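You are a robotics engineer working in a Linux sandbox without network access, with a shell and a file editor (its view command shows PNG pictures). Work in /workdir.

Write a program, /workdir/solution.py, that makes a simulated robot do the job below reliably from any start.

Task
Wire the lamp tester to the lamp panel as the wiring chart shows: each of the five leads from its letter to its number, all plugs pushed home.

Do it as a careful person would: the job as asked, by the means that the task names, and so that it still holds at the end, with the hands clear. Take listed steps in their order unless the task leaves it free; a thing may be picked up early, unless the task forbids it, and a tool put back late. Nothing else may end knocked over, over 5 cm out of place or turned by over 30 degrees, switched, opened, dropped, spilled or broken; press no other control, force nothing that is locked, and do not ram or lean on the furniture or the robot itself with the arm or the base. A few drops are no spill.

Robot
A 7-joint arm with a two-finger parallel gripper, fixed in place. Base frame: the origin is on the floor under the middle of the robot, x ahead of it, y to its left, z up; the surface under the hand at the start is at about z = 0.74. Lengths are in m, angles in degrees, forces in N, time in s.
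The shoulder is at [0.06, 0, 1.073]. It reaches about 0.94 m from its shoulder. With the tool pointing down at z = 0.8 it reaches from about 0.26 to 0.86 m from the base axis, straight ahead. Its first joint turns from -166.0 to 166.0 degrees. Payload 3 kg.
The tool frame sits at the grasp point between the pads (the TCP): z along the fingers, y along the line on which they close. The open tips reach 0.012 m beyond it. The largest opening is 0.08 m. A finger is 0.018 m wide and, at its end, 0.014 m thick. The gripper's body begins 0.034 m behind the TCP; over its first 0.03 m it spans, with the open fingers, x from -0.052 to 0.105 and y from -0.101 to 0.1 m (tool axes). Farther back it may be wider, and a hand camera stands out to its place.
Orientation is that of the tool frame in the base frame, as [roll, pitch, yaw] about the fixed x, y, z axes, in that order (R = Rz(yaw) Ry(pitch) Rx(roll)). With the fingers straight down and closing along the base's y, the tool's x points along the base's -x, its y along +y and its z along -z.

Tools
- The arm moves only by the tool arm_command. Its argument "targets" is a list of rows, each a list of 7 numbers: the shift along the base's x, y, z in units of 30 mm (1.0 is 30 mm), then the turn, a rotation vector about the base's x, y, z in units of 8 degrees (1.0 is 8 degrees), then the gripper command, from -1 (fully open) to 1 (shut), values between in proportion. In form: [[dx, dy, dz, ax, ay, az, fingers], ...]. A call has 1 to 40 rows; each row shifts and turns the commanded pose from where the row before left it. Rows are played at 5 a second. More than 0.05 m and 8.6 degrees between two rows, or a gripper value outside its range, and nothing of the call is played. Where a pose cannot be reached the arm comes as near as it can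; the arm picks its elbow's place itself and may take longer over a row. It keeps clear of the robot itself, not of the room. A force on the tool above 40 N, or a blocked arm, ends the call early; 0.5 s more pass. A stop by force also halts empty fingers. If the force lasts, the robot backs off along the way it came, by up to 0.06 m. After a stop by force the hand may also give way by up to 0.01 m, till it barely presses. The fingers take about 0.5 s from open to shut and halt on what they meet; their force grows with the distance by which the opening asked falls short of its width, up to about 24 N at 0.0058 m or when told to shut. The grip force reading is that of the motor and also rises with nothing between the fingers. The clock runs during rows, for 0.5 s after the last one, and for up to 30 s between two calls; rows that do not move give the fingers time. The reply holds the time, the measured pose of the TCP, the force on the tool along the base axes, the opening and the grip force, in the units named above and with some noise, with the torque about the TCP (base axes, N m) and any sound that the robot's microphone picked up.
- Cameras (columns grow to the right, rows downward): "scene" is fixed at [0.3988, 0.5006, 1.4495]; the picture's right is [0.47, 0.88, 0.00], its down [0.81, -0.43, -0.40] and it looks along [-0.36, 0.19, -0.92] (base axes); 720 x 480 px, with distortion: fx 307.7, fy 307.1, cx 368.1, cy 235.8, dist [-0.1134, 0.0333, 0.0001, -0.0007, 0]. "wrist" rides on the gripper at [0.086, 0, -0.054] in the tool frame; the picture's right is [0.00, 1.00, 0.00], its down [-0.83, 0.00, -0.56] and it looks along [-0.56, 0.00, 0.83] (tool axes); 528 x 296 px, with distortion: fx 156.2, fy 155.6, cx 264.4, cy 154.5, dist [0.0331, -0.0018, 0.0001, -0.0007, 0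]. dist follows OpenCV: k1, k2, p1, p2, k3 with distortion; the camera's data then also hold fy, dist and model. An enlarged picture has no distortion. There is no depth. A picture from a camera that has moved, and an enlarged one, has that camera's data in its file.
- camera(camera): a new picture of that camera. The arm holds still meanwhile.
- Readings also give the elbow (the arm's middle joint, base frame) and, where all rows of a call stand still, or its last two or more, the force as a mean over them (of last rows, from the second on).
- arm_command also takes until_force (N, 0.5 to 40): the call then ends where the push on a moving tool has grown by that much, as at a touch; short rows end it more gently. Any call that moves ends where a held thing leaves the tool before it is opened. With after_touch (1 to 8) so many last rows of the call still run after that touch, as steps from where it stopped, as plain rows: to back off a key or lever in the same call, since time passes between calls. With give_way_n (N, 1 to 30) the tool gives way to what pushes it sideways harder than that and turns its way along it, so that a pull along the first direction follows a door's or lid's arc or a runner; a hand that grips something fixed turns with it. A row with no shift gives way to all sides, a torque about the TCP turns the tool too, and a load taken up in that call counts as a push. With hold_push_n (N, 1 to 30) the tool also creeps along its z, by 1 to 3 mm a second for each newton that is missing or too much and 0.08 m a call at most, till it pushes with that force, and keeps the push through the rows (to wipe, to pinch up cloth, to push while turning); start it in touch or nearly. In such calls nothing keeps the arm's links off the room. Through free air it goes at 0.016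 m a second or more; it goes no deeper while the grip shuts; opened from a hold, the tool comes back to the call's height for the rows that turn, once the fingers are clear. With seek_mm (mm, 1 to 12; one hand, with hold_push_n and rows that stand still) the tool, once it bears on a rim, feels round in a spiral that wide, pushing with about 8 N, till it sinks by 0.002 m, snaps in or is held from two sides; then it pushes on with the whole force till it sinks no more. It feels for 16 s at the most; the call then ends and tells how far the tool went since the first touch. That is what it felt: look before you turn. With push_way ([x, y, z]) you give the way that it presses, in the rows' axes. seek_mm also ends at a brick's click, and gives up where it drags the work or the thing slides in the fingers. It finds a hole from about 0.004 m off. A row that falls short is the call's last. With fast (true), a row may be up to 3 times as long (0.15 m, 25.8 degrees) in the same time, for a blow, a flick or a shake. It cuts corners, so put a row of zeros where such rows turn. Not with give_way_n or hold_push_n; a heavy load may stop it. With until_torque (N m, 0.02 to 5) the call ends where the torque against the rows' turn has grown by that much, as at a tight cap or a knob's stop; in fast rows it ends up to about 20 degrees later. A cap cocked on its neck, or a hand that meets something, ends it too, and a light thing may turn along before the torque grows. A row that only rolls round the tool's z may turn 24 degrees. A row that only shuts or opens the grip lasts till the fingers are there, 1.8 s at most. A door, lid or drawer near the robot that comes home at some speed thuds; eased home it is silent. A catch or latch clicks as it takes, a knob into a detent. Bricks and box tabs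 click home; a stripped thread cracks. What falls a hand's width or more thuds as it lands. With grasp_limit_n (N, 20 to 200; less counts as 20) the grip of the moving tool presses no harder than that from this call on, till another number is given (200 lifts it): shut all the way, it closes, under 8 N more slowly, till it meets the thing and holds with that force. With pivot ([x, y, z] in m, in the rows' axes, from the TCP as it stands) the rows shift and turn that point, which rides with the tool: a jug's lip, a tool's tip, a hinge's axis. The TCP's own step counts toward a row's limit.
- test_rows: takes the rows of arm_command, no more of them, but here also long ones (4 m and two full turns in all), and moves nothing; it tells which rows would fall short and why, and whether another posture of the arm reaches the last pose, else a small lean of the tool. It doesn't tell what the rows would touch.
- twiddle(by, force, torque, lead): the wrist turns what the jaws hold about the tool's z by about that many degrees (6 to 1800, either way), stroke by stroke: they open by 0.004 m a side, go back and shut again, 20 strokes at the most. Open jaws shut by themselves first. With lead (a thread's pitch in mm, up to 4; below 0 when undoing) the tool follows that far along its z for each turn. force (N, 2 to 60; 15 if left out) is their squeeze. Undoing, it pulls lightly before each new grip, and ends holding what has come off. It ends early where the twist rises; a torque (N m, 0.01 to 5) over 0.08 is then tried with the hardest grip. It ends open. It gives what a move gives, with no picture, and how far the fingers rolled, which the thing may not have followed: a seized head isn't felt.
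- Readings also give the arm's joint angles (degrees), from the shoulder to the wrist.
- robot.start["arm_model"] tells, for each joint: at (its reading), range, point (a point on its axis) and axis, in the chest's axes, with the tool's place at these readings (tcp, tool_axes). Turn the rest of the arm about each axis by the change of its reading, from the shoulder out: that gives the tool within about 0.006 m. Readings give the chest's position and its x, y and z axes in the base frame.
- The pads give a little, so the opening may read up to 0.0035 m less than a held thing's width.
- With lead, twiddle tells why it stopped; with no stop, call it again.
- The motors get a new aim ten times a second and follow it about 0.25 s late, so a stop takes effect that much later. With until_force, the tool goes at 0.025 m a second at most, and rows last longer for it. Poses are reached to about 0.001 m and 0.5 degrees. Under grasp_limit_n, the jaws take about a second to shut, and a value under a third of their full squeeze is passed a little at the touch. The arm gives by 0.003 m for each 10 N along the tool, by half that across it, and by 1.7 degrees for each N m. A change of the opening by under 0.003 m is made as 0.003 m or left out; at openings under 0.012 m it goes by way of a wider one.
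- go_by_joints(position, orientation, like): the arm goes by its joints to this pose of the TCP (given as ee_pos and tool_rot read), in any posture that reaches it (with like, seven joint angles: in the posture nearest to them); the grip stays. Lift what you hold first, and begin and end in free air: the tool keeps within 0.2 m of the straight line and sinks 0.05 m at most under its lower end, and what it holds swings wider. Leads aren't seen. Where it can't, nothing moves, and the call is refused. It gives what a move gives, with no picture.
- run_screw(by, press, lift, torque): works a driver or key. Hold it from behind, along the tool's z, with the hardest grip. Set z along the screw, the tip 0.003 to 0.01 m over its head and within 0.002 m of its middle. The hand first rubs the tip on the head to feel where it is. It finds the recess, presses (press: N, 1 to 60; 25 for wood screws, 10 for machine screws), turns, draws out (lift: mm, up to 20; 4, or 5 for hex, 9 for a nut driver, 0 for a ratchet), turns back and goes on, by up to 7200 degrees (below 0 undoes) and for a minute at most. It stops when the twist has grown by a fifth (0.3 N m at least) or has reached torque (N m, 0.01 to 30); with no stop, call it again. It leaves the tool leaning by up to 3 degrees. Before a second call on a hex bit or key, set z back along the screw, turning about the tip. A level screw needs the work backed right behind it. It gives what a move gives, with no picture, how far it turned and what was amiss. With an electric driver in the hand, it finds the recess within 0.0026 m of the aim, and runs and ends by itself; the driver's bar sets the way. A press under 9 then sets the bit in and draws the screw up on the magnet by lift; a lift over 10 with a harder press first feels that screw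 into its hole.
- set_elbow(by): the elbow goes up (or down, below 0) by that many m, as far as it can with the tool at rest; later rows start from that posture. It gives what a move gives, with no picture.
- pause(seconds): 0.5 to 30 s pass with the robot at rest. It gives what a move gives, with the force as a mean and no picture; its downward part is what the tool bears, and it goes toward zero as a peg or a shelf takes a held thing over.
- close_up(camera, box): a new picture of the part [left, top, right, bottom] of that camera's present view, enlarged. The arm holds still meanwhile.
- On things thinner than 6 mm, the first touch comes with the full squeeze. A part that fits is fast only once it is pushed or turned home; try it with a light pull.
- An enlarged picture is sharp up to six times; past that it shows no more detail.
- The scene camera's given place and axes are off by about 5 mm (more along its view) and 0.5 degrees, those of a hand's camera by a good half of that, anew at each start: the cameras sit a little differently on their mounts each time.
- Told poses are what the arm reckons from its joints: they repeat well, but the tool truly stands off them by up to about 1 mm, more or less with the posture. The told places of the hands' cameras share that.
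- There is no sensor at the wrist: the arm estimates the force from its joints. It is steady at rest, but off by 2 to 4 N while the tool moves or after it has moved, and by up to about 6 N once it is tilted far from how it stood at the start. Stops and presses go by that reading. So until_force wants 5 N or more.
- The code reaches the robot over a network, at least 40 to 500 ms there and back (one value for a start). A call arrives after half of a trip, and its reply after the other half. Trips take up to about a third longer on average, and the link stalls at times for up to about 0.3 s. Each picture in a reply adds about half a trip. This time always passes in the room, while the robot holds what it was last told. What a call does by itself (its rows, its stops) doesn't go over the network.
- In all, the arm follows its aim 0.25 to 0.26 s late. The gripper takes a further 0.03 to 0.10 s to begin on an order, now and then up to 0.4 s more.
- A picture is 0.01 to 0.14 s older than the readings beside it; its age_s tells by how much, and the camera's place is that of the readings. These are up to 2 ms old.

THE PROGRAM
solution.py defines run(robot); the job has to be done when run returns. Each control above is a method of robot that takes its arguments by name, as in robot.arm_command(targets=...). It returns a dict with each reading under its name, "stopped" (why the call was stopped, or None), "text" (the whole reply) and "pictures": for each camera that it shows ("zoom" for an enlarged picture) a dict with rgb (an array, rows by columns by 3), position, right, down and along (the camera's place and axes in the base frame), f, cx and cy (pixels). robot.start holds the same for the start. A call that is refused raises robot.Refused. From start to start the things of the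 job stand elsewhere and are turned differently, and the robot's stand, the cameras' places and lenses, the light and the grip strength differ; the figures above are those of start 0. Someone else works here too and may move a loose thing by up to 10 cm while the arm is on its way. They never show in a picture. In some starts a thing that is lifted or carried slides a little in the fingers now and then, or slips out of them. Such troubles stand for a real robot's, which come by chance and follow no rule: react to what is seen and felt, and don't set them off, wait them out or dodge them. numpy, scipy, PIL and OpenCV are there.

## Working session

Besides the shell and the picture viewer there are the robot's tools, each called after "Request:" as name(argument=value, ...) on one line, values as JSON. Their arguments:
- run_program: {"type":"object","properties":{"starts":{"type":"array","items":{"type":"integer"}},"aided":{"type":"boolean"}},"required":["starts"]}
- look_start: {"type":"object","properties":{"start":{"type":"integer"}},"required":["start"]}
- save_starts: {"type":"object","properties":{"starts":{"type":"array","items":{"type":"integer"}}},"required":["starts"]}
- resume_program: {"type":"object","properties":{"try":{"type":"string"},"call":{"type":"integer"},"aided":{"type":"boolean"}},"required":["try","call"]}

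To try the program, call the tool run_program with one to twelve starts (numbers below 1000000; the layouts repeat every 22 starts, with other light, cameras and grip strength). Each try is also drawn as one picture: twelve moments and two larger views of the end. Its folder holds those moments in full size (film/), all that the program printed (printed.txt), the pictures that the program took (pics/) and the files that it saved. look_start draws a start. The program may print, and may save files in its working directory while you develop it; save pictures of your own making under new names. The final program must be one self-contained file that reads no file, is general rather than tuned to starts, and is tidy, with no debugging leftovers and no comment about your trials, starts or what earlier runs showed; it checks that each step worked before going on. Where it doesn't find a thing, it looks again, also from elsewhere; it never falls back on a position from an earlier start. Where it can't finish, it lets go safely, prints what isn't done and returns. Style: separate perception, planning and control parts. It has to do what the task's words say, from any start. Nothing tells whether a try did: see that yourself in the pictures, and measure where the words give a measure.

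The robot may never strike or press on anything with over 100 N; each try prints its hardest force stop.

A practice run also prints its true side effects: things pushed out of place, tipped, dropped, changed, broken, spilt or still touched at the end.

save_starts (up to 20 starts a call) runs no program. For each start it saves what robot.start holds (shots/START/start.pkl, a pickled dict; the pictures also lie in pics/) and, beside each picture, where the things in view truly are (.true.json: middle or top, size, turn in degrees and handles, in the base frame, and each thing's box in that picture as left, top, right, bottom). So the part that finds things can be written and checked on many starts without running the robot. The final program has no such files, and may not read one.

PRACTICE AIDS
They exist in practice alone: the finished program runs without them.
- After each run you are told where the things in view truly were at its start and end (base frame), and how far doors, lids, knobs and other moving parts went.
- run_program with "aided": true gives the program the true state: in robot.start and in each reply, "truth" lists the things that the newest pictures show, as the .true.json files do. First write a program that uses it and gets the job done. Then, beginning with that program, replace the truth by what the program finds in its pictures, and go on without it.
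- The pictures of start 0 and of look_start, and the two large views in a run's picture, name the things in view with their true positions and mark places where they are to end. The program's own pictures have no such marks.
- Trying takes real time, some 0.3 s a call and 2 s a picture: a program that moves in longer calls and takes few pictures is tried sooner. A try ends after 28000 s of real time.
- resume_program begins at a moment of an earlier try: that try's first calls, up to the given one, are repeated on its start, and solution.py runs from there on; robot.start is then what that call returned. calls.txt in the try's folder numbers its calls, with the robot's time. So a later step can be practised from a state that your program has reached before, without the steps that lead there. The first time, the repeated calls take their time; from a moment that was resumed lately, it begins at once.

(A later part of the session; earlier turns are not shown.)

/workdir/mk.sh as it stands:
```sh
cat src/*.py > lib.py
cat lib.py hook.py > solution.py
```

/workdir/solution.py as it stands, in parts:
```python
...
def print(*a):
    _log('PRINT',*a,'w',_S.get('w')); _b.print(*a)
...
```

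```bash
cd /workdir; sed -n 330,580p src/50_plan.py
```

```text
            if end is not None and abs(end.heading - grasp.pose.heading) < most_turn:
                yield grasp

    def for_carrying(self):
        """Grasps by which the plug can be laid elsewhere, best first."""
        return self.in_room(self.on_body(offset, skew + flip, tilt, tips, 0.5 + 10.0 * abs(offset + 0.003)
                                         + 0.002 * tilt + 0.0005 * flip)
                            for offset in (-0.011, -0.006, 0.0, 0.006, 0.011) for skew in (-20, 0, 20)
                            for flip in (0, 180) for tilt in (0.0, 25.0) for tips in (LOW_TIPS, HIGH_TIPS))

    def for_dragging(self):
        """Grasps on the cord, by which the plug can be drawn out from under other leads: the best at each place."""
        bench = self.bench
        lying = ((bench.read(bench.hanging[self.plug.colour], self.cord) < 0.01)
                 | (np.arange(len(self.cord)) < 12)) & (bench.read(bench.distances(~bench.top), self.cord) > 0.008)
        for index, flip in product(range(2, len(self.cord) - 2, 2), (0, 180)):
            if lying[index]:
                yield from islice(self.in_room(self.on_cord(index, flip + skew, tilt)
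                                               for skew in (0, -30, 30) for tilt in (0.0, 25.0)), 1)


@dataclass
class Job:
    """A plug and the socket that it is to go into.

    other_end is where the lead's other plug is, if that is known. With afresh, the whole lead
    is lifted clear on the way and laid back on top of the others. source is the socket that
    the plug has to be pulled out of first, if any.
    """
    plug: Plug
    socket: Socket
    other_end: Frame | None
    afresh: bool
    source: Socket | None = None

    @property
    def most_turn(self):
        return 360.0 if self.afresh else 130.0


class Spots:
    """The places where a plug may be left, so that it can be plugged in from there."""

    def __init__(self, room, bench, job):
        self.room, self.bench, self.job = room, bench, job
        colour = job.plug.colour
        barred = bench.opened(bench.foreign | ~bench.top, 0.002)
        others = np.max([lead for other, lead in bench.leads.items() if other != colour], axis=0)
        self.space = bench.distances(barred | bench.opened((others > 0.5) | ~bench.seen, 0.002))
        self.safety, self.crowded = bench.distances(barred), bench.distances(bench.foreign) < 0.03
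        self.cord_gaps = bench.cord_gaps(colour)
        self.by_plugs = bench.distances(bench.opened(others > 0.5, 0.009)) < 0.015
        self.cover = ramp(-room.drape_gaps(bench, room.wired), -0.055, -0.02)
        centres = np.array([room.spot(right, out, PLUG_RADIUS) for right in np.arange(-0.21, 0.225, 0.01)
                            for out in np.arange(0.06, 0.295, 0.01)])
        self.centres = centres[bench.read(self.safety, centres) > 0.025]

    def badness(self, centres, pointing):
        """How badly plugs would lie there: close to other things, or where plugged cords come to lie."""
        bench = self.bench
        gaps = np.min([bench.read(self.space, centres + ahead * pointing) for ahead in (-0.025, -0.008, 0.008)], 0)
        trails = centres[:, None] + TRAIL[:, None] * pointing[:, None]
        snug = np.maximum(self.room.snugness(bench, self.cord_gaps, trails, self.room.filled),
                          bench.read(self.cover, centres))
        return 40.0 * np.maximum(0.028 - gaps, 0.0) + 0.5 * snug

    def costs(self, grasp, centres, headings):
        """A good spot is clear and near. On the way the hand crosses no plugged cord, sweeps no plug along
        and stays over the bench. The less sure a grasp is to hold just one lead, the shorter the way has to be.
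        """
        room, bench, plug, start = self.room, self.bench, grasp.plug, grasp.pose.position
        pointing = np.column_stack([np.cos(np.radians(headings)), np.sin(np.radians(headings)), 0.0 * headings])
        hands = centres + grasp.lying.local(start)[0] * pointing
        ways = start + (hands - start)[:, None] * np.linspace(0.0, 1.1, 70)[:, None]
        tracks = plug.centre + (centres - plug.centre)[:, None] * np.linspace(0.1, 1.0, 20)[:, None]
        travel = np.linalg.norm(hands - start, axis=1)
        astray = np.max([room.right(hands) - max(room.right(start), BOX_LENGTH + 0.02),
                         min(room.right(start), room.left_edge + 0.04) - room.right(hands),
                         room.out(hands) - room.front_edge, bench.read(self.crowded, hands),
                         ramp(grasp.cost, 1.5, 2.5) * (travel - 0.08), 0.0 * travel], axis=0)
        costs = (self.badness(centres, pointing) + 1.5 * np.linalg.norm(centres - plug.centre, axis=1)
                 + 0.001 * np.abs(wrap(headings - plug.heading)) + 0.003 * np.abs(wrap(headings - room.heading))
                 + 1.2 * bench.read(self.cord_gaps < 0.003, ways).max(1) + 100.0 * astray
                 + 0.6 * grasp.on_cord * bench.read(self.by_plugs, np.hstack([ways, tracks])).max(1))
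        return costs if self.job.other_end is None else costs + self.other_end_costs(grasp, centres, hands, travel)

    def other_end_costs(self, grasp, centres, hands, travel):
        """A plugged end must not be pulled tight. A loose one is drawn along, and has to lie well too.

        A loose lead is best pulled by its bend, as cord beyond the fingers would buckle.
        If much of its cord came to hang over the bench's edge, it would slide off.
        """
        room, other = self.room, self.job.other_end
        span = np.linalg.norm(other.origin - hands, axis=1)
        slack = LEAD_LENGTH - grasp.along - span
        costs = 0.3 * ((room.right(centres) - room.right(other.origin))
                       * (room.right(grasp.plug.centre) - room.right(other.origin)) < 0.0)
        if any(socket.filled for socket in room.ends(grasp.plug.colour)):
            return costs + 2.0 * np.maximum(0.2 - slack, 0.0) + 100.0 * np.maximum(0.1 - slack, 0.0)
        pointing = (other.origin - hands) / span[:, None]
        twins = other.origin + pointing * np.minimum(slack - 0.012, 0.0)[:, None]
        drawn = slack < 0.0
        beside = np.maximum(0.04 - np.linalg.norm(twins - centres, axis=1), 0.0) * np.where(drawn, 10.0, 40.0)
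        beyond = max(abs(LEAD_LENGTH / 2 - grasp.along) - 0.015, 0.0)
        overhang = LEAD_LENGTH + room.out(centres) + room.out(twins) - 2.0 * room.front_edge
        return (costs + 25.0 * travel * beyond + beside + 0.7 * self.badness(twins, pointing)
                + 5.0 * np.maximum(overhang - 0.08, 0.0) + 100.0 * np.maximum(overhang - 0.16, 0.0)
                + 100.0 * (drawn & (self.bench.read(self.safety, twins) < 0.025)))

    def best(self, grasp):
        """The whole cost of moving the plug by this grasp, the grasp and the pose to let go in; or None."""
        room, plug, centres = self.room, grasp.plug, self.centres
        centres = centres[np.linalg.norm(plug.centre - centres, axis=1) > 0.03]
        if grasp.on_cord:
            pulled = np.degrees(np.arctan2(*(plug.centre - centres)[:, 1::-1].T))
            usable = np.abs(wrap(pulled - heading_of(plug.centre - grasp.pose.position))) < 60.0
            centres, headings = centres[usable], pulled[usable]
        else:
            centres, headings = np.repeat(centres, 3, 0), room.heading + np.tile([-20.0, 0.0, 20.0], len(centres))
        costs = self.costs(grasp, centres, headings) if len(centres) else np.zeros(0)
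        height = grasp.pose.position[2] - room.bench + (0.006 if grasp.on_cord else 0.001)
        for n in np.argsort(costs)[:100]:
            turn = wrap(headings[n] - heading_of(grasp.lying.axes[:, 0]))
            pose = replace(grasp.pose, heading=grasp.pose.heading + turn).placing(grasp.held.origin, centres[n])
            pose = room.raised(pose, height)
            again = Pose(centres[n] + 0.01 * UP, room.unwound(headings[n], centres[n]), USUAL_TILT)
            if costs[n] < 5.0 and room.free(pose, grasp.opening) and room.free(again, PLUG_OPENING):
                return grasp.cost + costs[n], grasp, pose
        return None

    def landing(self):
        """The clearest place for the far plug of a hanging lead, with its cord leading towards the socket."""
        room, socket = self.room, self.job.socket
        heading = room.heading + 80.0
        centres = self.centres[(np.abs(room.out(self.centres) - 0.27) < 0.015) & (room.right(self.centres) < 0.03)]
        if not len(centres):
            raise Trouble("no place to lay a lead is in view")
        pointing = np.tile(level(heading), (len(centres), 1))
        lengths = np.linalg.norm(centres - LAY_RUN * pointing - socket.mouth.origin, axis=1) + LAY_RUN
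        costs = (self.badness(centres, pointing) + self.badness(centres - 0.03 * pointing, pointing)
                 + 10.0 * np.maximum(lengths - LEAD_LENGTH + 0.02, 0.0) + 0.5 * room.exposure(centres)
                 + 3.0 * np.abs(room.right(socket.mouth.origin) - room.right(centres) - 0.22))
        return Frame.level(centres[np.argmin(costs)], heading)

    def moves(self, grasps):
        """The best move by each of the grasps that has one."""
        return list(filter(None, map(self.best, grasps)))


class Planner:
    """Chooses what to do next. It remembers the poses tried, the plugs gone for and those not found there."""

    def __init__(self, room):
        self.room = room
        self.tried, self.attempts, self.phantoms = [], [], []
        self.cramped = [socket for socket in room.sockets if room.is_cramped(socket)]

    def tries(self, colour):
        return sum(plug.colour == colour for plug in self.attempts)

    def forget(self, colour):
        """Forgets the troubles with a lead that now lies otherwise."""
        self.attempts = [plug for plug in self.attempts if plug.colour != colour]
        self.phantoms = [plug for plug in self.phantoms if plug.colour != colour]

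    def trust(self, plug):
        """How sure it is that a plug lies there, given the close looks that have not shown one."""
        return plug.score - 0.2 * plug.count_in(self.phantoms)

    def loose_plugs(self, bench, colour):
        """What is seen of a lead's plugs on the bench, the most promising first."""
        return sorted((plug for plug in bench.plugs(colour) if self.trust(plug) > 0.15),
                      key=lambda plug: 0.03 * plug.count_in(self.attempts) - self.trust(plug))

    def first_end(self, bench, plugs):
        """The cost and the job of beginning a lead. It is laid afresh and goes to the panel first.

        The plug that is not taken rolls away as the lead rises, so it should not lie near an edge.
        """
        socket, options = self.room.ends(plugs[0].colour)[1], []
        for plug in plugs:
            job = Job(plug, socket, next((other.frame for other in plugs if other is not plug), None), True)
            direct = next(Grasps(self.room, bench, plug, self.tried).for_plugging(socket, job.most_turn), None)
            cost = min(direct.cost if direct else np.inf, 1.5) + 0.4 * plug.count_in(self.attempts)
            cost += sum(self.room.exposure(other.centre) for other in plugs if other is not plug)
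            options.append((cost - 20.0 * (socket in self.cramped), job))
        return min(options, key=lambda option: option[0])

    def second_end(self, bench, filled):
        """The job of finishing a lead. Where its free plug is not to be had, the lead is pulled out again."""
        plugs, weary = self.loose_plugs(bench, filled.colour), self.tries(filled.colour) >= 3
        if plugs and self.trust(plugs[0]) > 0.55 and not weary:
            return Job(plugs[0], self.room.partner(filled), filled.plug(), False)
        plug = Plug(filled.colour, filled.plug().origin, filled.heading, 1.0 if weary else 0.55)
        return Job(plug, self.room.ends(filled.colour)[1], None, True, filled)

    def next_job(self, bench):
        """Finishes a lead or begins one; None where no loose plug is seen."""
        room = self.room
        for socket in room.filled:
            if not room.partner(socket).filled:
                return self.second_end(bench, socket)
        seen = [self.loose_plugs(bench, colour)[:2] for colour in COLOURS if colour not in room.wired]
        return self.next_lead(bench, {plugs[0].colour: plugs for plugs in seen if plugs}) if any(seen) else None

    def next_lead(self, bench, loose):
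        """The job of beginning the first lead of the best order.

        In that, few cords come to lie over loose plugs, and no lead is lifted from under one near an edge.
        """
        room = self.room
        starts = {colour: self.first_end(bench, plugs) for colour, plugs in loose.items()}
        shades = {colour: ramp(-room.drape_gaps(bench, [colour]), -0.04, -0.015) for colour in COLOURS}
        cover = {(colour, later): bench.read(shades[colour], [plug.centre for plug in loose[later]]).sum()
                 for colour, later in product(COLOURS, loose)}
        exposure = {colour: max(room.exposure(plug.centre) for plug in plugs) for colour, plugs in loose.items()}
        upset = {(colour, later): exposure[later] and exposure[later] * bench.lies_on(later, loose[colour])
                 for colour, later in permutations(loose, 2)}

        def cost(order):
            covers = [sum(cover[colour, later] for colour in (*room.wired, *order[:n]))
                      for n, later in enumerate(order)]
            return (starts[order[0]][0] + sum(0.4 * covered + 0.1 * covered ** 2 for covered in covers)
                    + 4.0 * sum(upset[pair] for pair in combinations(order, 2)))
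        return starts[min(permutations(loose), key=cost)[0]][1]

    def ways(self, job, bench, near, plug):
        """Grasps for the job, best first, each with the pose to leave the plug in, or None to plug it in.

        bench is the view of the whole bench and near is the close one. plug is what that showed,
        or None; then the lead can still be taken by its cord. A lead that has one plug in can be
        pulled out again, so it needs no risky way.
        """
        room = self.room
        wide, ways, grasps = Grasps(room, bench, job.plug, self.tried), [], []
        if plug is not None:
            again = Grasps(room, bench, replace(plug, centre=bench.shown(plug.centre)), self.tried)
            wide = again if len(again.cord) > len(wide.cord) - 4 else wide
            close = Grasps(room, near, plug, self.tried)
            grasps = [*islice(close.for_carrying(), 12), *close.for_dragging()]
            ways = [(grasp.cost, grasp, None) for grasp in islice(close.for_plugging(job.socket, job.most_turn), 12)]
        grasps = [grasp for grasp in (*grasps, *wide.for_dragging()) if plug or grasp.cost < 1.5]
        ways += [(cost + 0.15 * (self.tries(job.plug.colour) - 1), grasp, pose)
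                 for cost, grasp, pose in Spots(room, bench, job).moves(grasps)]
        return [(grasp, pose) for cost, grasp, pose in sorted(ways, key=lambda way: way[0])
                if job.afresh or cost < 1.3]
```

```bash
cd /workdir; sh mk.sh; cp lib.py solution.py; python3 lint.py; python3 -c "import solution; print('ok')"; grep -n "open(\|pickle\|truth\|start 0\|imwrite" solution.py; ls runs/037_start90; md5sum solution.py
```

```text
never read: ['_', '__init__']
undefined: set()
2082 lines
ok
D.pkl
c031.png
c066.png
c096.png
c125.png
c155.png
c174.png
c206.png
c236.png
c266.png
c294.png
c329.png
calls.txt
film
film.png
log.txt
pics
printed.txt
s028.png
s063.png
s093.png
s122.png
s152.png
s171.png
s203.png
s233.png
s263.png
s291.png
s326.png
solution.py
a5bf1fbe0744841772c13ebc22169839  solution.py
```

```bash
cd /workdir; cat src/10_view.py src/20_boxes.py src/30_chart.py
```

```text
# ======================================================================================
# Perception
# ======================================================================================

def camera_frame(picture, mount=None):
    """The camera's place and axes; mount is its shift and turn from what the picture tells."""
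    told = Frame(np.asarray(picture["position"], float),
                 np.column_stack([picture["right"], picture["down"], picture["along"]]))
    return told if mount is None else told.carrying(Frame(mount[:3], Rotation.from_rotvec(mount[3:]).as_matrix()))


class View:
    """A picture with its camera; hand is the tool's frame and the fingers' opening at the time."""

    def __init__(self, picture, mount=None, hand=None):
        self.picture, self.hand = picture, hand
        self.rgb = np.asarray(picture["rgb"], np.float32)
        self.focal = np.array([picture["f"], picture.get("fy", picture["f"])], float)
        self.middle = np.array([picture["cx"], picture["cy"]], float)
        self.dist = np.asarray(picture.get("dist", np.zeros(5)), float)
        self.camera = camera_frame(picture, mount)
        self.position = self.camera.origin

    def pixels(self, points):
        local = self.camera.local(points)
        flat = local[..., :2] / np.maximum(local[..., 2:], 1e-4)
        square = (flat ** 2).sum(-1, keepdims=True)
        bent = flat * (1.0 + self.dist[0] * square + self.dist[1] * square ** 2)
        return np.where(square < 5.0, bent * self.focal + self.middle, -1e3)

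    def sample(self, points):
        """The colours at a two-dimensional array of points, and which of them are in view."""
        pixels = self.pixels(points).astype(np.float32)
        size = np.array(self.rgb.shape[1::-1]) - 1
        seen = ((pixels >= 0) & (pixels <= size)).all(-1)
        colours = cv2.remap(self.rgb, pixels, None, cv2.INTER_LINEAR,
                            borderMode=cv2.BORDER_REPLICATE)
        return colours, seen

    def behind_hand(self, points):
        """Which of a two-dimensional array of points the fingers hide."""
        tool, opening = self.hand
        mask = np.zeros(self.rgb.shape[:2], np.uint8)
        for low, high in finger_blocks(opening):
            outline = self.pixels(tool.at(block_corners(low - 0.002, high + 0.002)))
            cv2.fillConvexPoly(mask, cv2.convexHull(outline.astype(np.int32)), 1)
        return cv2.remap(mask, self.pixels(points).astype(np.float32), None, cv2.INTER_NEAREST) > 0


class Sheet:
    """A grid of cells on a plane, laid out like a picture round a middle point."""

    def __init__(self, middle, right, up, width, height, cell):
        self.middle, self.right, self.up, self.cell = np.asarray(middle), right, up, cell
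        self.half = np.round([width / cell / 2, height / cell / 2]).astype(int)
        self.shape = (2 * self.half[1] + 1, 2 * self.half[0] + 1)

    @classmethod
    def flat(cls, middle, heading, width, height, cell):
        return cls(middle, level(heading - 90.0), level(heading), width, height, cell)

    def points(self, cells=None):
        if cells is None:
            cells = np.stack(np.meshgrid(np.arange(self.shape[1]), np.arange(self.shape[0])), -1)
        offset = (np.asarray(cells, float) - self.half) * self.cell
        return self.middle + offset[..., :1] * self.right - offset[..., 1:] * self.up

    def cells(self, points):
        offset = np.asarray(points) - self.middle
        return np.stack([offset @ self.right, -offset @ self.up], -1) / self.cell + self.half


def ramp(value, low, high):
    """Rises from 0 at low to 1 at high."""
    return np.clip((value - low) / (high - low), 0.0, 1.0)


def hue_logs(rgb):
    """Red and blue against green, as logarithms: these change little in a shadow."""
    logs = np.log(rgb + 6.0)
    return logs[..., 0] - logs[..., 1], logs[..., 2] - logs[..., 1]


def turned_pattern(pattern, heading, reach, cell):
    """A filter for a flat sheet, from a pattern over (ahead, aside) turned from the sheet's up."""
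    steps = np.arange(-round(reach / cell), round(reach / cell) + 1) * cell
    right, up = np.meshgrid(steps, -steps)
    turn = np.radians(heading)
    ahead = up * np.cos(turn) - right * np.sin(turn)
    aside = right * np.cos(turn) + up * np.sin(turn)
    return pattern(ahead, aside).astype(np.float32)


def contrast(inside, outside):
    """Filter weights that give the mean over one region less the mean over another."""
    return inside / inside.sum() - outside / outside.sum()


# ---- the two boxes --------------------------------------------------------------------

def lamp_pattern(ahead, aside):
    off_lamp = np.abs(aside[..., None] - SOCKET_OFFSETS).min(-1)
    lamps = (off_lamp < LAMP_WIDTH / 2) & (np.abs(ahead) < LAMP_LENGTH / 2)
    top = (np.abs(aside) < BOX_LENGTH / 2 + 0.01) & (np.abs(ahead) < BOX_DEPTH / 2 + 0.01)
    return contrast(lamps, top & ~lamps)


def find_panel(view):
    """The lamp panel, by the five orange lamps on its top, or None; and how well they match. It faces the robot."""
    sheet = Sheet.flat([0.2, 0.0, BENCH_Z + LAMP_HEIGHT], 90.0, 1.6, 2.0, 0.004)
    rgb, seen = view.sample(sheet.points())
    red, blue = hue_logs(rgb)
    orange = ramp(red, 0.08, 0.25) * ramp(-blue, 0.08, 0.28) * ramp(rgb[..., 0], 70, 130) * seen
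    best = (0.0, None, None)
    for turn in range(0, 180, 3):
        match = cv2.filter2D(orange.astype(np.float32), -1,
                             turned_pattern(lamp_pattern, turn, 0.125, sheet.cell))
        _, score, _, cell = cv2.minMaxLoc(match)
        if score > best[0]:
            best = (score, cell, 90.0 + turn)
    score, cell, heading = best
    if score < 0.4:
        return None, score
    top = sheet.points(cell)
    if level(heading) @ top < 0:
        heading += 180.0
    centre = top - level(heading) * BOX_DEPTH / 2 - UP * (LAMP_HEIGHT - SOCKET_HEIGHT)
    return Box(centre, wrap(heading)), score


def display_pattern(ahead, aside):
    glass = (np.abs(aside) < 0.039) & (np.abs(ahead) < 0.014)
    frame = (np.abs(aside) < 0.043) & (np.abs(ahead) < 0.018)
    top = (np.abs(aside) < BOX_LENGTH / 2) & (np.abs(ahead) < BOX_DEPTH / 2)
    return np.where(top, np.where(glass, 0.7, np.where(frame, 0.15, 1.0)), 0.4)


def find_tester(view, panel):
    """The lamp tester, by its pale top with a framed display, near the panel; or None."""
    middle = panel.centre + UP * (BOX_HEIGHT - SOCKET_HEIGHT) + panel.inward * BOX_DEPTH / 2
    sheet = Sheet.flat(middle, panel.heading, 0.9, 0.4, 0.002)
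    rgb, _ = view.sample(sheet.points())
    pale = rgb[..., :2].min(-1)
    best = (0.0, None, None)
    for turn in range(-20, 21, 2):
        pattern = turned_pattern(display_pattern, turn, 0.108, sheet.cell)[26:-26]
        _, score, _, cell = cv2.minMaxLoc(cv2.matchTemplate(pale, pattern, cv2.TM_CCOEFF_NORMED))
        if score > best[0]:
            best = (score, np.add(cell, np.array(pattern.shape[::-1]) // 2), panel.heading + turn)
    score, cell, heading = best
    if score < 0.5:
        return None
    return Box(sheet.points(cell) - level(heading) * BOX_DEPTH / 2 - UP * (BOX_HEIGHT - SOCKET_HEIGHT), heading)


def ring_rim(rgb, guess, radius):
    """The middle of a socket's ring, from its rim in a square-on picture; None if unclear."""
    angles = np.linspace(0.0, 2.0 * np.pi, 60, endpoint=False)
    spokes = np.column_stack([np.cos(angles), np.sin(angles)])
    radii = radius * np.linspace(0.62, 1.4, 48)
    middle = np.asarray(guess, float)
    for _ in range(3):
        cells = middle + spokes[:, None] * radii[:, None]
        rings = cv2.remap(rgb, cells.astype(np.float32), None, cv2.INTER_LINEAR)
        change = np.median(rings[:, -10:], (0, 1)) - np.median(rings[:, :10], (0, 1))
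        if np.linalg.norm(change) < 8.0:
            return None
        slope = ndimage.gaussian_filter1d(rings @ change, 2.0, axis=1, order=1)
        weight = np.maximum(slope - 0.5 * slope.max(1, keepdims=True), 0.0) + 1e-9
        rim = weight @ radii / weight.sum(1)
        shape = np.column_stack([spokes, np.ones(len(angles)), np.cos(2 * angles), np.sin(2 * angles)])
        fit = least_squares(lambda terms: shape @ terms - rim, [0, 0, radius, 0, 0],
                            loss="soft_l1", f_scale=0.01 * radius)
        middle = middle + fit.x[:2]
    round_enough = np.median(np.abs(fit.fun)) < 0.03 * radius and abs(fit.x[2] / radius - 1) < 0.15
    return middle if round_enough else None


def find_sockets(view, box):
    """The pixels of the box's sockets, by their index, in a view of its front."""
    sheet = Sheet(box.centre, box.right, UP, 0.26, 0.07, 0.0004)
    rgb, seen = view.sample(sheet.points())
    radius = RING_RADIUS / sheet.cell
    smooth = cv2.GaussianBlur(rgb[..., 0], (0, 0), 1.5)
    steps = np.arange(-35, 36)
    distance = np.hypot(*np.meshgrid(steps, steps)) / radius
    ring = contrast((distance > 0.55) & (distance < 0.95), (distance > 1.05) & (distance < 1.45))
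    disc = np.abs(cv2.filter2D(np.log(smooth + 20.0), -1, ring.astype(np.float32))) * seen
    slack = ndimage.maximum_filter(disc, 11)
    shifts = np.round(SOCKET_OFFSETS / sheet.cell).astype(int)
    row = ndimage.uniform_filter(sum(np.roll(slack, -shift, axis=1) for shift in shifts), 5)
    row[:, np.abs(np.arange(sheet.shape[1]) - sheet.half[0]) > 0.018 / sheet.cell] = 0.0
    row[np.abs(np.arange(sheet.shape[0]) - sheet.half[1]) > 0.018 / sheet.cell] = 0.0
    best = {}
    for _ in range(3):
        column, line = cv2.minMaxLoc(row)[3]
        if row[line, column] <= 0.0 or len(best) >= 4:
            break
        row[line - 15:line + 16] = 0.0
        found = {}
        for index, shift in enumerate(shifts):
            corner = np.array([column + shift - 10, line - 10])
            guess = corner + cv2.minMaxLoc(disc[corner[1]:corner[1] + 21, corner[0]:corner[0] + 21])[3]
            if seen[guess[1] - 30:guess[1] + 31, guess[0] - 30:guess[0] + 31].all():
                middle = ring_rim(rgb, guess, radius)
                if middle is not None:
                    found[index] = view.pixels(sheet.points(middle))
        best = max(best, found, key=len)
    return best


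def adjust(sightings, boxes):
    """Fits the hand camera's mount and the boxes to the sockets seen from several poses.

    A sighting is (picture, number of the box, {index of the socket: pixel}). Each picture
    may be off by a small shift of its own, as the told poses are. Also gives the misfit,
    which is below 1 where the sightings agree.
    """
    start = np.concatenate([np.zeros(6)] + [[*box.centre, box.heading] for box in boxes]
                           + [np.zeros(3 * len(sightings))])
    spread = np.array([0.003] * 3 + [0.006] * 3 + [0.03, 0.03, 0.03, 5.0] * 2 + [0.0003] * 3 * len(sightings))

    def unpack(terms):
        return terms[:6], [Box(terms[6 + 4 * n:9 + 4 * n], terms[9 + 4 * n]) for n in range(2)]

    def misses(terms):
        mount, trials = unpack(terms)
        heights = [box.centre[2] - BENCH_Z - SOCKET_HEIGHT for box in trials]
        parts = [(terms - start) / spread, [(heights[0] - heights[1]) / 0.0005, heights[0] / 0.002]]
        for (picture, number, pixels), shift in zip(sightings, terms[14:].reshape(-1, 3)):
            local = camera_frame(picture, mount).local([trials[number].socket(i) - shift for i in pixels])
            seen = (np.array(list(pixels.values())) - [picture["cx"], picture["cy"]]) / picture["f"]
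            parts.append(((local[:, :2] / local[:, 2:] - seen) / 0.0008).ravel())
        return np.concatenate(parts)

    rough = least_squares(misses, start, x_scale=spread)
    fit = least_squares(misses, rough.x, x_scale=spread, loss="soft_l1", f_scale=2.0)
    return *unpack(fit.x), float(np.sqrt(np.mean(fit.fun ** 2)))


# ---- the wiring chart -----------------------------------------------------------------

# The directions in which the leads' colours lie from grey, in the plane of hue_logs.
HUES = {"red": 0.0, "yellow": -82.0, "green": -150.0, "blue": 125.0}


def blobs(mask):
    """The pixels (column, row) of each connected part of a mask, largest first."""
    labels, _ = ndimage.label(mask, np.ones((3, 3)))
    parts = [np.column_stack(indices[::-1]) for indices in ndimage.value_indices(labels, ignore_value=0).values()]
    return sorted(parts, key=len, reverse=True)


def glyph(rgb):
    """The shape of the one sign in a square-on picture, at a standard size; None if there is none."""
    grey = rgb.mean(-1)
    ink = np.abs(grey - np.median(grey))
    middle = np.array(ink.shape[::-1]) / 2
    for part in blobs(ink > max(0.45 * np.percentile(ink, 98), 10.0))[:3]:
        low, high = part.min(0), part.max(0) + 1
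        if (np.abs((low + high) / 2 - middle) < 0.6 * middle).all():
            shape = cv2.resize(ink[low[1]:high[1], low[0]:high[0]], (16, 20), interpolation=cv2.INTER_AREA)
            shape = cv2.GaussianBlur(shape, (0, 0), 0.8).ravel()
            return (shape - shape.mean()) / (shape.std() * np.sqrt(shape.size) + 1e-9)
    return None


def socket_labels(view, box):
    """The signs above the box's sockets."""
    sheets = [Sheet(box.socket(index) + 0.027 * UP, box.right, UP, 0.034, 0.028, 0.0004) for index in range(5)]
    return [glyph(view.sample(sheet.points())[0]) for sheet in sheets]


def chart_bars(rgb):
    """The left and right end of each of the chart's four coloured bars; None if they do not show."""
    red, blue = hue_logs(rgb)
    options = []
    for hue in HUES.values():
        tinted = (np.hypot(red, blue) > 0.45) & (np.abs(wrap(np.degrees(np.arctan2(blue, red)) - hue)) < 30.0)
        bars = []
        joined = [ndimage.binary_closing(tinted, np.ones((1, gap))) for gap in (7, 31, 61)]
        for part in (part for mask in joined for part in blobs(mask)[:4]):
            corners = cv2.boxPoints(cv2.minAreaRect(part.astype(np.int32)))
            corners = corners[np.argsort(corners[:, 0])]
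            ends = np.array([corners[:2].mean(0), corners[2:].mean(0)])
            if ends[1, 0] - ends[0, 0] > max(40.0, 4.0 * abs(corners[0, 1] - corners[1, 1])):
                bars.append(ends)
        options.append(bars)

    def ragged(bars):
        ends = np.array(bars)
        return ends[..., 0].std(0).sum() / (ends[:, 1, 0] - ends[:, 0, 0]).mean()
    bars = min(product(*options), key=ragged, default=None)
    return dict(zip(HUES, bars)) if bars is not None and ragged(bars) < 0.15 else None


def read_chart(view, labels):
    """For each colour, the indices of its sockets on the two boxes; None if that is unclear.

    The signs at the ends of the coloured bars are matched with the boxes' labels. The white
    lead, whose bar hardly shows on the paper, gets the sockets that are left.
    """
    bars = chart_bars(view.rgb)
    if bars is None:
        return None
    rows = sorted(bars.values(), key=lambda ends: ends[:, 1].mean())
    steps = np.diff([ends[:, 1].mean() for ends in rows])
    spaces = 4 if steps.max() > 1.5 * steps.min() else 3
    straight = np.float32([[0, 0], [400, 0], [0, 64 * spaces], [400, 64 * spaces]]) + np.float32([150, 64])
    warp = cv2.getPerspectiveTransform(np.vstack([rows[0], rows[-1]]), straight)
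    page = cv2.warpPerspective(view.rgb, warp, (700, 400), borderMode=cv2.BORDER_REPLICATE)
    lines = [int(cv2.perspectiveTransform(ends[None], warp)[0, :, 1].mean()) for ends in bars.values()]
    sockets = []
    for signs, left in zip(labels, (25, 565)):
        read = [glyph(page[line - 34:line + 34, left:left + 110]) for line in lines]
        if any(sign is None for sign in read + signs):
            return None
        likeness = np.array(read) @ np.array(signs).T
        found = likeness.argmax(1).tolist()
        if len(set(found)) < 4 or likeness.max(1).min() < 0.6:
            return None
        sockets.append(found + list(set(range(5)) - set(found)))
    return dict(zip(COLOURS, zip(*sockets)))
```

Request:
run_program(starts=[200,201,202,203,204,205,206,207,208,209,210], aided=false)

```text
start 200: the program ran to its end; ended at 708 s after 390 calls; force stops 0; side effects: none; picture: runs/038_start200/film.png
truly, at the start (base frame, m): green lead middle [0.267, 0.261, 0.742]; green plug middle [0.193, 0.363, 0.746], turned -154.0 degrees; green plug middle [0.232, 0.383, 0.746], turned -154.0 degrees; white lead middle [0.307, 0.425, 0.743]; white plug middle [0.188, 0.469, 0.746], turned -119.0 degrees; white plug middle [0.211, 0.505, 0.746], turned -123.0 degrees; red lead middle [0.356, 0.438, 0.743]; red plug middle [0.263, 0.526, 0.746], turned -140.0 degrees; red plug middle [0.299, 0.552, 0.746], turned -144.0 degrees; blue lead middle [0.451, 0.577, 0.743]; blue plug middle [0.335, 0.626, 0.746], turned -123.0 degrees; blue plug middle [0.359, 0.663, 0.746], turned -123.0 degrees; yellow lead middle [0.515, 0.637, 0.743]; yellow plug middle [0.422, 0.7, 0.746], turned -112.0 degrees; yellow plug middle [0.438, 0.741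, 0.746], turned -112.0 degrees
truly, at the end (base frame, m): green lead middle [0.335, 0.532, 0.765]; green plug middle [0.357, 0.698, 0.78], turned -135.0 degrees; green plug middle [0.171, 0.511, 0.78], turned 45.0 degrees; white lead middle [0.37, 0.547, 0.758]; white plug middle [0.224, 0.565, 0.78], turned -134.0 degrees; white plug middle [0.33, 0.671, 0.78], turned -135.0 degrees; red lead middle [0.283, 0.477, 0.759]; red plug middle [0.117, 0.457, 0.78], turned -135.0 degrees; red plug middle [0.303, 0.644, 0.78], turned -136.0 degrees; blue lead middle [0.364, 0.558, 0.759]; blue plug middle [0.198, 0.538, 0.78], turned -134.0 degrees; blue plug middle [0.384, 0.724, 0.78], turned -136.0 degrees; yellow lead middle [0.281, 0.461, 0.761]; yellow plug middle [0.144, 0.484, 0.78], turned -135.0 degrees; yellow plug middle [0.277, 0.617, 0.78], turned -134.0 degrees; brake washer middle [0.558, 0.707, 0.744], turned 45.0 degrees
All five leads are plugged in as the chart shows.

start 201: the program ran to its end; ended at 659 s after 372 calls; force stops 0; side effects: none; picture: runs/038_start201/film.png
truly, at the start (base frame, m): green lead middle [0.191, 0.461, 0.742]; green plug middle [0.105, 0.517, 0.746], turned -99.0 degrees; green plug middle [0.112, 0.561, 0.746], turned -99.0 degrees; white lead middle [0.27, 0.419, 0.743]; white plug middle [0.185, 0.513, 0.746], turned -148.0 degrees; white plug middle [0.222, 0.537, 0.746], turned -148.0 degrees; red lead middle [0.294, 0.541, 0.743]; red plug middle [0.179, 0.595, 0.746], turned -125.0 degrees; red plug middle [0.204, 0.631, 0.746], turned -125.0 degrees; blue lead middle [0.438, 0.521, 0.743]; blue plug middle [0.333, 0.593, 0.746], turned -134.0 degrees; blue plug middle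 [0.364, 0.624, 0.746], turned -134.0 degrees; yellow lead middle [0.502, 0.641, 0.743]; yellow plug middle [0.407, 0.705, 0.746], turned -113.0 degrees; yellow plug middle [0.425, 0.745, 0.746], turned -113.0 degrees
truly, at the end (base frame, m): green lead middle [0.261, 0.61, 0.771]; green plug middle [0.287, 0.769, 0.78], turned -135.0 degrees; green plug middle [0.1, 0.582, 0.78], turned 45.0 degrees; white lead middle [0.296, 0.612, 0.759]; white plug middle [0.154, 0.636, 0.78], turned -135.0 degrees; white plug middle [0.26, 0.742, 0.78], turned -135.0 degrees; red lead middle [0.208, 0.547, 0.757]; red plug middle [0.233, 0.715, 0.78], turned -135.0 degrees; red plug middle [0.046, 0.528, 0.78], turned 45.0 degrees; blue lead middle [0.29, 0.629, 0.76]; blue plug middle [0.313, 0.795, 0.78], turned -135.0 degrees; blue plug middle [0.127, 0.609, 0.78], turned 45.0 degrees; yellow lead middle [0.218, 0.543, 0.773]; yellow plug middle [0.206, 0.688, 0.78], turned -135.0 degrees; yellow plug middle [0.073, 0.555, 0.78], turned 45.0 degrees; brake washer middle [0.488, 0.778, 0.744], turned 45.0 degrees
All five leads are plugged in as the chart shows.

start 202: the program ran to its end; ended at 707 s after 382 calls; force stops 0; side effects: none; picture: runs/038_start202/film.png
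truly, at the start (base frame, m): green lead middle [0.284, 0.328, 0.742]; green plug middle [0.205, 0.427, 0.746], turned -151.0 degrees; green plug middle [0.243, 0.448, 0.746], turned -151.0 degrees; white lead middle [0.438, 0.376, 0.743]; white plug middle [0.327, 0.437, 0.746], turned -128.0 degrees; white plug middle [0.354, 0.471, 0.746], turned -128.0 degrees; red lead middle [0.414, 0.441, 0.743]; red plug middle [0.338, 0.543, 0.746], turned -153.0 degrees; red plug middle [0.378, 0.563, 0.746], turned -153.0 degrees; blue lead middle [0.521, 0.482, 0.743]; blue plug middle [0.426, 0.567, 0.746], turned -142.0 degrees; blue plug middle [0.461, 0.594, 0.746], turned -142.0 degrees; yellow lead middle [0.662, 0.538, 0.743]; yellow plug middle [0.54, 0.573, 0.746], turned -116.0 degrees; yellow plug middle [0.559, 0.612, 0.746], turned -116.0 degrees
truly, at the end (base frame, m): green lead middle [0.406, 0.531, 0.771]; green plug middle [0.428, 0.698, 0.78], turned -135.0 degrees; green plug middle [0.241, 0.511, 0.78], turned 45.0 degrees; white lead middle [0.435, 0.538, 0.759]; white plug middle [0.295, 0.565, 0.78], turned -135.0 degrees; white plug middle [0.401, 0.671, 0.78], turned -135.0 degrees; red lead middle [0.354, 0.478, 0.758]; red plug middle [0.188, 0.457, 0.78], turned -135.0 degrees; red plug middle [0.374, 0.644, 0.78], turned -135.0 degrees; blue lead middle [0.435, 0.559, 0.76]; blue plug middle [0.268, 0.538, 0.78], turned -135.0 degrees; blue plug middle [0.455, 0.725, 0.78], turned -135.0 degrees; yellow lead middle [0.359, 0.467, 0.762]; yellow plug middle [0.347, 0.617, 0.78], turned -135.0 degrees; yellow plug middle [0.214, 0.484, 0.78], turned 45.0 degrees; brake washer middle [0.629, 0.707, 0.744], turned 45.0 degrees
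All five leads are plugged in as the chart shows.

start 203: the program ran to its end; ended at 643 s after 363 calls; force stops 0; side effects: none; picture: runs/038_start203/film.png
truly, at the start (base frame, m): green lead middle [0.309, 0.232, 0.743]; green plug middle [0.197, 0.291, 0.746], turned -128.0 degrees; green plug middle [0.224, 0.326, 0.746], turned -128.0 degrees; white lead middle [0.284, 0.33, 0.743]; white plug middle [0.165, 0.373, 0.746], turned -120.0 degrees; white plug middle [0.187, 0.411, 0.746], turned -120.0 degrees; red lead middle [0.375, 0.353, 0.743]; red plug middle [0.269, 0.423, 0.746], turned -133.0 degrees; red plug middle [0.299, 0.455, 0.746], turned -133.0 degrees; blue lead middle [0.404, 0.447, 0.743]; blue plug middle [0.295, 0.513, 0.746], turned -131.0 degrees; blue plug middle [0.324, 0.546, 0.746], turned -131.0 degrees; yellow lead middle [0.52, 0.537, 0.743]; yellow plug middle [0.42, 0.593, 0.746], turned -110.0 degrees; yellow plug middle [0.434, 0.634, 0.746], turned -110.0 degrees
truly, at the end (base frame, m): green lead middle [0.335, 0.46, 0.769]; green plug middle [0.357, 0.627, 0.78], turned -135.0 degrees; green plug middle [0.171, 0.44, 0.78], turned 45.0 degrees; white lead middle [0.364, 0.466, 0.758]; white plug middle [0.224, 0.494, 0.78], turned -135.0 degrees; white plug middle [0.331, 0.6, 0.78], turned -135.0 degrees; red lead middle [0.284, 0.408, 0.759]; red plug middle [0.117, 0.387, 0.78], turned -135.0 degrees; red plug middle [0.304, 0.573, 0.78], turned -135.0 degrees; blue lead middle [0.361, 0.487, 0.76]; blue plug middle [0.384, 0.654, 0.78], turned -135.0 degrees; blue plug middle [0.198, 0.467, 0.78], turned 46.0 degrees; yellow lead middle [0.282, 0.391, 0.76]; yellow plug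 middle [0.144, 0.414, 0.78], turned -135.0 degrees; yellow plug middle [0.277, 0.546, 0.78], turned -135.0 degrees; brake washer middle [0.559, 0.636, 0.744], turned 45.0 degrees
All five leads are plugged in as the chart shows.

start 204: the program ran to its end; ended at 762 s after 365 calls; force stops 0; side effects: none; picture: runs/038_start204/film.png
truly, at the start (base frame, m): green lead middle [0.216, 0.296, 0.743]; green plug middle [0.121, 0.379, 0.746], turned -141.0 degrees; green plug middle [0.155, 0.407, 0.746], turned -141.0 degrees; white lead middle [0.232, 0.405, 0.743]; white plug middle [0.138, 0.491, 0.746], turned -143.0 degrees; white plug middle [0.173, 0.518, 0.746], turned -143.0 degrees; red lead middle [0.267, 0.464, 0.744]; red plug middle [0.172, 0.54, 0.746], turned 51.0 degrees; red plug middle [0.203, 0.574, 0.746], turned 33.0 degrees; blue lead middle [0.32, 0.518, 0.743]; blue plug middle [0.249, 0.623, 0.746], turned -150.0 degrees; blue plug middle [0.289, 0.641, 0.746], turned -156.0 degrees; yellow lead middle [0.407, 0.575, 0.743]; yellow plug middle [0.331, 0.677, 0.746], turned -153.0 degrees; yellow plug middle [0.371, 0.696, 0.746], turned -153.0 degrees
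truly, at the end (base frame, m): green lead middle [0.267, 0.531, 0.767]; green plug middle [0.287, 0.698, 0.78], turned -134.0 degrees; green plug middle [0.1, 0.511, 0.78], turned 45.0 degrees; white lead middle [0.282, 0.531, 0.772]; white plug middle [0.26, 0.671, 0.78], turned -135.0 degrees; white plug middle [0.154, 0.565, 0.78], turned 45.0 degrees; red lead middle [0.212, 0.481, 0.757]; red plug middle [0.046, 0.457, 0.78], turned -135.0 degrees; red plug middle [0.233, 0.644, 0.78], turned 45.0 degrees; blue lead middle [0.284, 0.556, 0.769]; blue plug middle [0.313, 0.725, 0.78], turned -134.0 degrees; blue plug middle [0.127, 0.538, 0.78], turned 45.0 degrees; yellow lead middle [0.218, 0.47, 0.76]; yellow plug middle [0.206, 0.617, 0.78], turned -134.0 degrees; yellow plug middle [0.073, 0.484, 0.78], turned 45.0 degrees; brake washer middle [0.488, 0.707, 0.744], turned 45.0 degrees
All five leads are plugged in as the chart shows.

start 205: the program ran to its end; ended at 832 s after 387 calls; force stops 0; side effects: none; picture: runs/038_start205/film.png
truly, at the start (base frame, m): green lead middle [0.288, 0.289, 0.743]; green plug middle [0.183, 0.36, 0.746], turned -134.0 degrees; green plug middle [0.214, 0.392, 0.746], turned -134.0 degrees; white lead middle [0.387, 0.286, 0.743]; white plug middle [0.286, 0.362, 0.746], turned -137.0 degrees; white plug middle [0.318, 0.392, 0.746], turned -137.0 degrees; red lead middle [0.352, 0.4, 0.744]; red plug middle [0.234, 0.439, 0.746], turned -116.0 degrees; red plug middle [0.253, 0.478, 0.746], turned -116.0 degrees; blue lead middle [0.498, 0.4, 0.743]; blue plug middle [0.409, 0.49, 0.746], turned -145.0 degrees; blue plug middle [0.445, 0.515, 0.746], turned -145.0 degrees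; yellow lead middle [0.568, 0.599, 0.743]; yellow plug middle [0.467, 0.646, 0.746], turned -102.0 degrees; yellow plug middle [0.476, 0.689, 0.746], turned -102.0 degrees
truly, at the end (base frame, m): green lead middle [0.372, 0.496, 0.768]; green plug middle [0.393, 0.662, 0.78], turned -135.0 degrees; green plug middle [0.206, 0.476, 0.78], turned 45.0 degrees; white lead middle [0.401, 0.506, 0.758]; white plug middle [0.366, 0.636, 0.78], turned -135.0 degrees; white plug middle [0.26, 0.529, 0.78], turned 46.0 degrees; red lead middle [0.315, 0.438, 0.759]; red plug middle [0.339, 0.609, 0.78], turned -135.0 degrees; red plug middle [0.152, 0.422, 0.78], turned 45.0 degrees; blue lead middle [0.396, 0.523, 0.759]; blue plug middle [0.419, 0.689, 0.78], turned -135.0 degrees; blue plug middle [0.233, 0.503, 0.78], turned 45.0 degrees; yellow lead middle [0.316, 0.425, 0.761]; yellow plug middle [0.179, 0.449, 0.78], turned -135.0 degrees; yellow plug middle [0.312, 0.582, 0.78], turned -135.0 degrees; brake washer middle [0.594, 0.672, 0.744], turned 45.0 degrees
Trying again: another cord lies on the yellow plug.
All five leads are plugged in as the chart shows.

start 206: the program ran to its end; ended at 916 s after 442 calls; force stops 0; side effects: none; picture: runs/038_start206/film.png
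truly, at the start (base frame, m): green lead middle [0.28, 0.397, 0.743]; green plug middle [0.155, 0.419, 0.746], turned -111.0 degrees; green plug middle [0.17, 0.46, 0.746], turned -108.0 degrees; white lead middle [0.301, 0.395, 0.745]; white plug middle [0.214, 0.485, 0.746], turned -142.0 degrees; white plug middle [0.249, 0.51, 0.746], turned -144.0 degrees; red lead middle [0.333, 0.334, 0.745]; red plug middle [0.238, 0.418, 0.746], turned -151.0 degrees; red plug middle [0.278, 0.448, 0.746], turned -139.0 degrees; blue lead middle [0.485, 0.537, 0.743]; blue plug middle [0.366, 0.58, 0.746], turned -119.0 degrees; blue plug middle [0.387, 0.618, 0.746], turned -119.0 degrees; yellow lead middle [0.499, 0.663, 0.742]; yellow plug middle [0.382, 0.691, 0.746], turned -115.0 degrees; yellow plug middle [0.4, 0.731, 0.746], turned -115.0 degrees
truly, at the end (base frame, m): green lead middle [0.296, 0.566, 0.767]; green plug middle [0.322, 0.733, 0.78], turned 45.0 degrees; green plug middle [0.135, 0.546, 0.78], turned 45.0 degrees; white lead middle [0.304, 0.557, 0.76]; white plug middle [0.189, 0.6, 0.78], turned -135.0 degrees; white plug middle [0.295, 0.706, 0.78], turned -135.0 degrees; red lead middle [0.237, 0.512, 0.765]; red plug middle [0.082, 0.493, 0.78], turned -134.0 degrees; red plug middle [0.268, 0.679, 0.78], turned -135.0 degrees; blue lead middle [0.33, 0.595, 0.764]; blue plug middle [0.162, 0.573, 0.78], turned -135.0 degrees; blue plug middle [0.349, 0.76, 0.78], turned -135.0 degrees; yellow lead middle [0.241, 0.497, 0.766]; yellow plug middle [0.241, 0.652, 0.78], turned -135.0 degrees; yellow plug middle [0.108, 0.52, 0.78], turned 45.0 degrees; brake washer middle [0.523, 0.742, 0.744], turned 45.0 degrees
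Trying again: the red plug is not where it was seen.
All five leads are plugged in as the chart shows.

start 207: the program ran to its end; ended at 770 s after 366 calls; force stops 0; side effects: none; picture: runs/038_start207/film.png
truly, at the start (base frame, m): green lead middle [0.269, 0.252, 0.743]; green plug middle [0.163, 0.322, 0.746], turned -133.0 degrees; green plug middle [0.193, 0.354, 0.746], turned -133.0 degrees; white lead middle [0.333, 0.371, 0.744]; white plug middle [0.214, 0.411, 0.746], turned -115.0 degrees; white plug middle [0.234, 0.451, 0.746], turned -121.0 degrees; red lead middle [0.409, 0.334, 0.744]; red plug middle [0.317, 0.418, 0.746], turned -151.0 degrees; red plug middle [0.353, 0.451, 0.746], turned -146.0 degrees; blue lead middle [0.365, 0.415, 0.743]; blue plug middle [0.279, 0.509, 0.746], turned -144.0 degrees; blue plug middle [0.317, 0.532, 0.746], turned -146.0 degrees; yellow lead middle [0.525, 0.392, 0.743]; yellow plug middle [0.468, 0.505, 0.746], turned -163.0 degrees; yellow plug middle [0.51, 0.518, 0.746], turned -163.0 degrees
truly, at the end (base frame, m): green lead middle [0.335, 0.46, 0.767]; green plug middle [0.357, 0.627, 0.78], turned -135.0 degrees; green plug middle [0.17, 0.44, 0.78], turned 45.0 degrees; white lead middle [0.358, 0.461, 0.763]; white plug middle [0.33, 0.6, 0.78], turned -135.0 degrees; white plug middle [0.224, 0.494, 0.78], turned 45.0 degrees; red lead middle [0.28, 0.404, 0.761]; red plug middle [0.117, 0.387, 0.78], turned -135.0 degrees; red plug middle [0.303, 0.573, 0.78], turned -135.0 degrees; blue lead middle [0.36, 0.488, 0.757]; blue plug middle [0.384, 0.654, 0.78], turned -135.0 degrees; blue plug middle [0.197, 0.467, 0.78], turned -17.0 degrees;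 yellow lead middle [0.294, 0.401, 0.759]; yellow plug middle [0.144, 0.413, 0.78], turned -135.0 degrees; yellow plug middle [0.277, 0.546, 0.78], turned -135.0 degrees; brake washer middle [0.558, 0.637, 0.744], turned 44.0 degrees
All five leads are plugged in as the chart shows.

start 208: the program ran to its end; ended at 749 s after 358 calls; force stops 0; side effects: none; picture: runs/038_start208/film.png
truly, at the start (base frame, m): green lead middle [0.364, 0.305, 0.743]; green plug middle [0.266, 0.385, 0.746], turned -139.0 degrees; green plug middle [0.299, 0.414, 0.746], turned -139.0 degrees; white lead middle [0.409, 0.39, 0.743]; white plug middle [0.307, 0.455, 0.746], turned -123.0 degrees; white plug middle [0.331, 0.492, 0.746], turned -123.0 degrees; red lead middle [0.565, 0.382, 0.743]; red plug middle [0.444, 0.419, 0.746], turned -117.0 degrees; red plug middle [0.464, 0.458, 0.746], turned -117.0 degrees; blue lead middle [0.579, 0.494, 0.743]; blue plug middle [0.463, 0.545, 0.746], turned -123.0 degrees; blue plug middle [0.487, 0.582, 0.746], turned -123.0 degrees; yellow lead middle [0.642, 0.46, 0.744]; yellow plug middle [0.566, 0.561, 0.746], turned -152.0 degrees; yellow plug middle [0.606, 0.582, 0.746], turned -152.0 degrees
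truly, at the end (base frame, m): green lead middle [0.444, 0.497, 0.761]; green plug middle [0.277, 0.476, 0.78], turned -135.0 degrees; green plug middle [0.463, 0.662, 0.78], turned -135.0 degrees; white lead middle [0.451, 0.497, 0.769]; white plug middle [0.436, 0.635, 0.78], turned -135.0 degrees; white plug middle [0.33, 0.529, 0.78], turned 45.0 degrees; red lead middle [0.385, 0.443, 0.759]; red plug middle [0.41, 0.609, 0.78], turned -135.0 degrees; red plug middle [0.223, 0.422, 0.78], turned 45.0 degrees; blue lead middle [0.466, 0.532, 0.756]; blue plug middle [0.49, 0.689, 0.78], turned -135.0 degrees; blue plug middle [0.304, 0.503, 0.78], turned -135.0 degrees; yellow lead middle [0.41, 0.451, 0.764]; yellow plug middle [0.25, 0.449, 0.78], turned -135.0 degrees; yellow plug middle [0.383, 0.582, 0.78], turned -135.0 degrees; brake washer middle [0.665, 0.672, 0.744], turned 45.0 degrees
All five leads are plugged in as the chart shows.

start 209: the program ran to its end; ended at 714 s after 369 calls; force stops 0; side effects: none; picture: runs/038_start209/film.png
truly, at the start (base frame, m): green lead middle [0.239, 0.334, 0.743]; green plug middle [0.143, 0.417, 0.746], turned -141.0 degrees; green plug middle [0.177, 0.445, 0.746], turned -141.0 degrees; white lead middle [0.345, 0.4, 0.743]; white plug middle [0.228, 0.447, 0.746], turned -122.0 degrees; white plug middle [0.251, 0.485, 0.746], turned -122.0 degrees; red lead middle [0.37, 0.522, 0.743]; red plug middle [0.251, 0.566, 0.746], turned -120.0 degrees; red plug middle [0.273, 0.604, 0.746], turned -120.0 degrees; blue lead middle [0.499, 0.572, 0.743]; blue plug middle [0.372, 0.574, 0.746], turned -101.0 degrees; blue plug middle [0.38, 0.617, 0.746], turned -101.0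 degrees; yellow lead middle [0.431, 0.612, 0.743]; yellow plug middle [0.314, 0.657, 0.746], turned -124.0 degrees; yellow plug middle [0.338, 0.693, 0.746], turned -124.0 degrees
truly, at the end (base frame, m): green lead middle [0.301, 0.567, 0.77]; green plug middle [0.322, 0.733, 0.78], turned -135.0 degrees; green plug middle [0.135, 0.546, 0.78], turned 45.0 degrees; white lead middle [0.331, 0.576, 0.759]; white plug middle [0.189, 0.6, 0.78], turned -135.0 degrees; white plug middle [0.295, 0.706, 0.78], turned -135.0 degrees; red lead middle [0.244, 0.513, 0.761]; red plug middle [0.268, 0.679, 0.78], turned -135.0 degrees; red plug middle [0.081, 0.493, 0.78], turned 45.0 degrees; blue lead middle [0.329, 0.594, 0.76]; blue plug middle [0.162, 0.573, 0.78], turned -135.0 degrees; blue plug middle [0.349, 0.76, 0.78], turned -135.0 degrees; yellow lead middle [0.259, 0.509, 0.758]; yellow plug middle [0.108, 0.52, 0.78], turned -135.0 degrees; yellow plug middle [0.241, 0.652, 0.78], turned -135.0 degrees; brake washer middle [0.523, 0.743, 0.744], turned 45.0 degrees
All five leads are plugged in as the chart shows.

start 210: the program ran to its end; ended at 704 s after 374 calls; force stops 0; side effects: none; picture: runs/038_start210/film.png
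truly, at the start (base frame, m): green lead middle [0.251, 0.303, 0.743]; green plug middle [0.165, 0.396, 0.746], turned -147.0 degrees; green plug middle [0.202, 0.42, 0.746], turned -147.0 degrees; white lead middle [0.359, 0.344, 0.743]; white plug middle [0.256, 0.417, 0.746], turned -136.0 degrees; white plug middle [0.288, 0.448, 0.746], turned -136.0 degrees; red lead middle [0.346, 0.457, 0.743]; red plug middle [0.249, 0.545, 0.746], turned -161.0 degrees; red plug middle [0.291, 0.559, 0.746], turned -161.0 degrees; blue lead middle [0.418, 0.489, 0.743]; blue plug middle [0.33, 0.581, 0.746], turned -144.0 degrees; blue plug middle [0.367, 0.603, 0.746], turned -154.0 degrees; yellow lead middle [0.46, 0.511, 0.743]; yellow plug middle [0.413, 0.628, 0.746], turned -165.0 degrees; yellow plug middle [0.456, 0.638, 0.746], turned -168.0 degrees
truly, at the end (base frame, m): green lead middle [0.335, 0.53, 0.768]; green plug middle [0.357, 0.698, 0.78], turned -135.0 degrees; green plug middle [0.171, 0.511, 0.78], turned 45.0 degrees; white lead middle [0.356, 0.531, 0.764]; white plug middle [0.33, 0.671, 0.78], turned -135.0 degrees; white plug middle [0.224, 0.565, 0.78], turned 45.0 degrees; red lead middle [0.272, 0.476, 0.772]; red plug middle [0.117, 0.457, 0.78], turned 55.0 degrees; red plug middle [0.303, 0.644, 0.78], turned -136.0 degrees; blue lead middle [0.364, 0.557, 0.761]; blue plug middle [0.198, 0.538, 0.78], turned -135.0 degrees; blue plug middle [0.384, 0.725, 0.78], turned -135.0 degrees; yellow lead middle [0.297, 0.473, 0.766]; yellow plug middle [0.144, 0.484, 0.78], turned -135.0 degrees; yellow plug middle [0.277, 0.617, 0.78], turned -135.0 degrees; brake washer middle [0.559, 0.707, 0.744], turned 45.0 degrees
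All five leads are plugged in as the chart shows.
```

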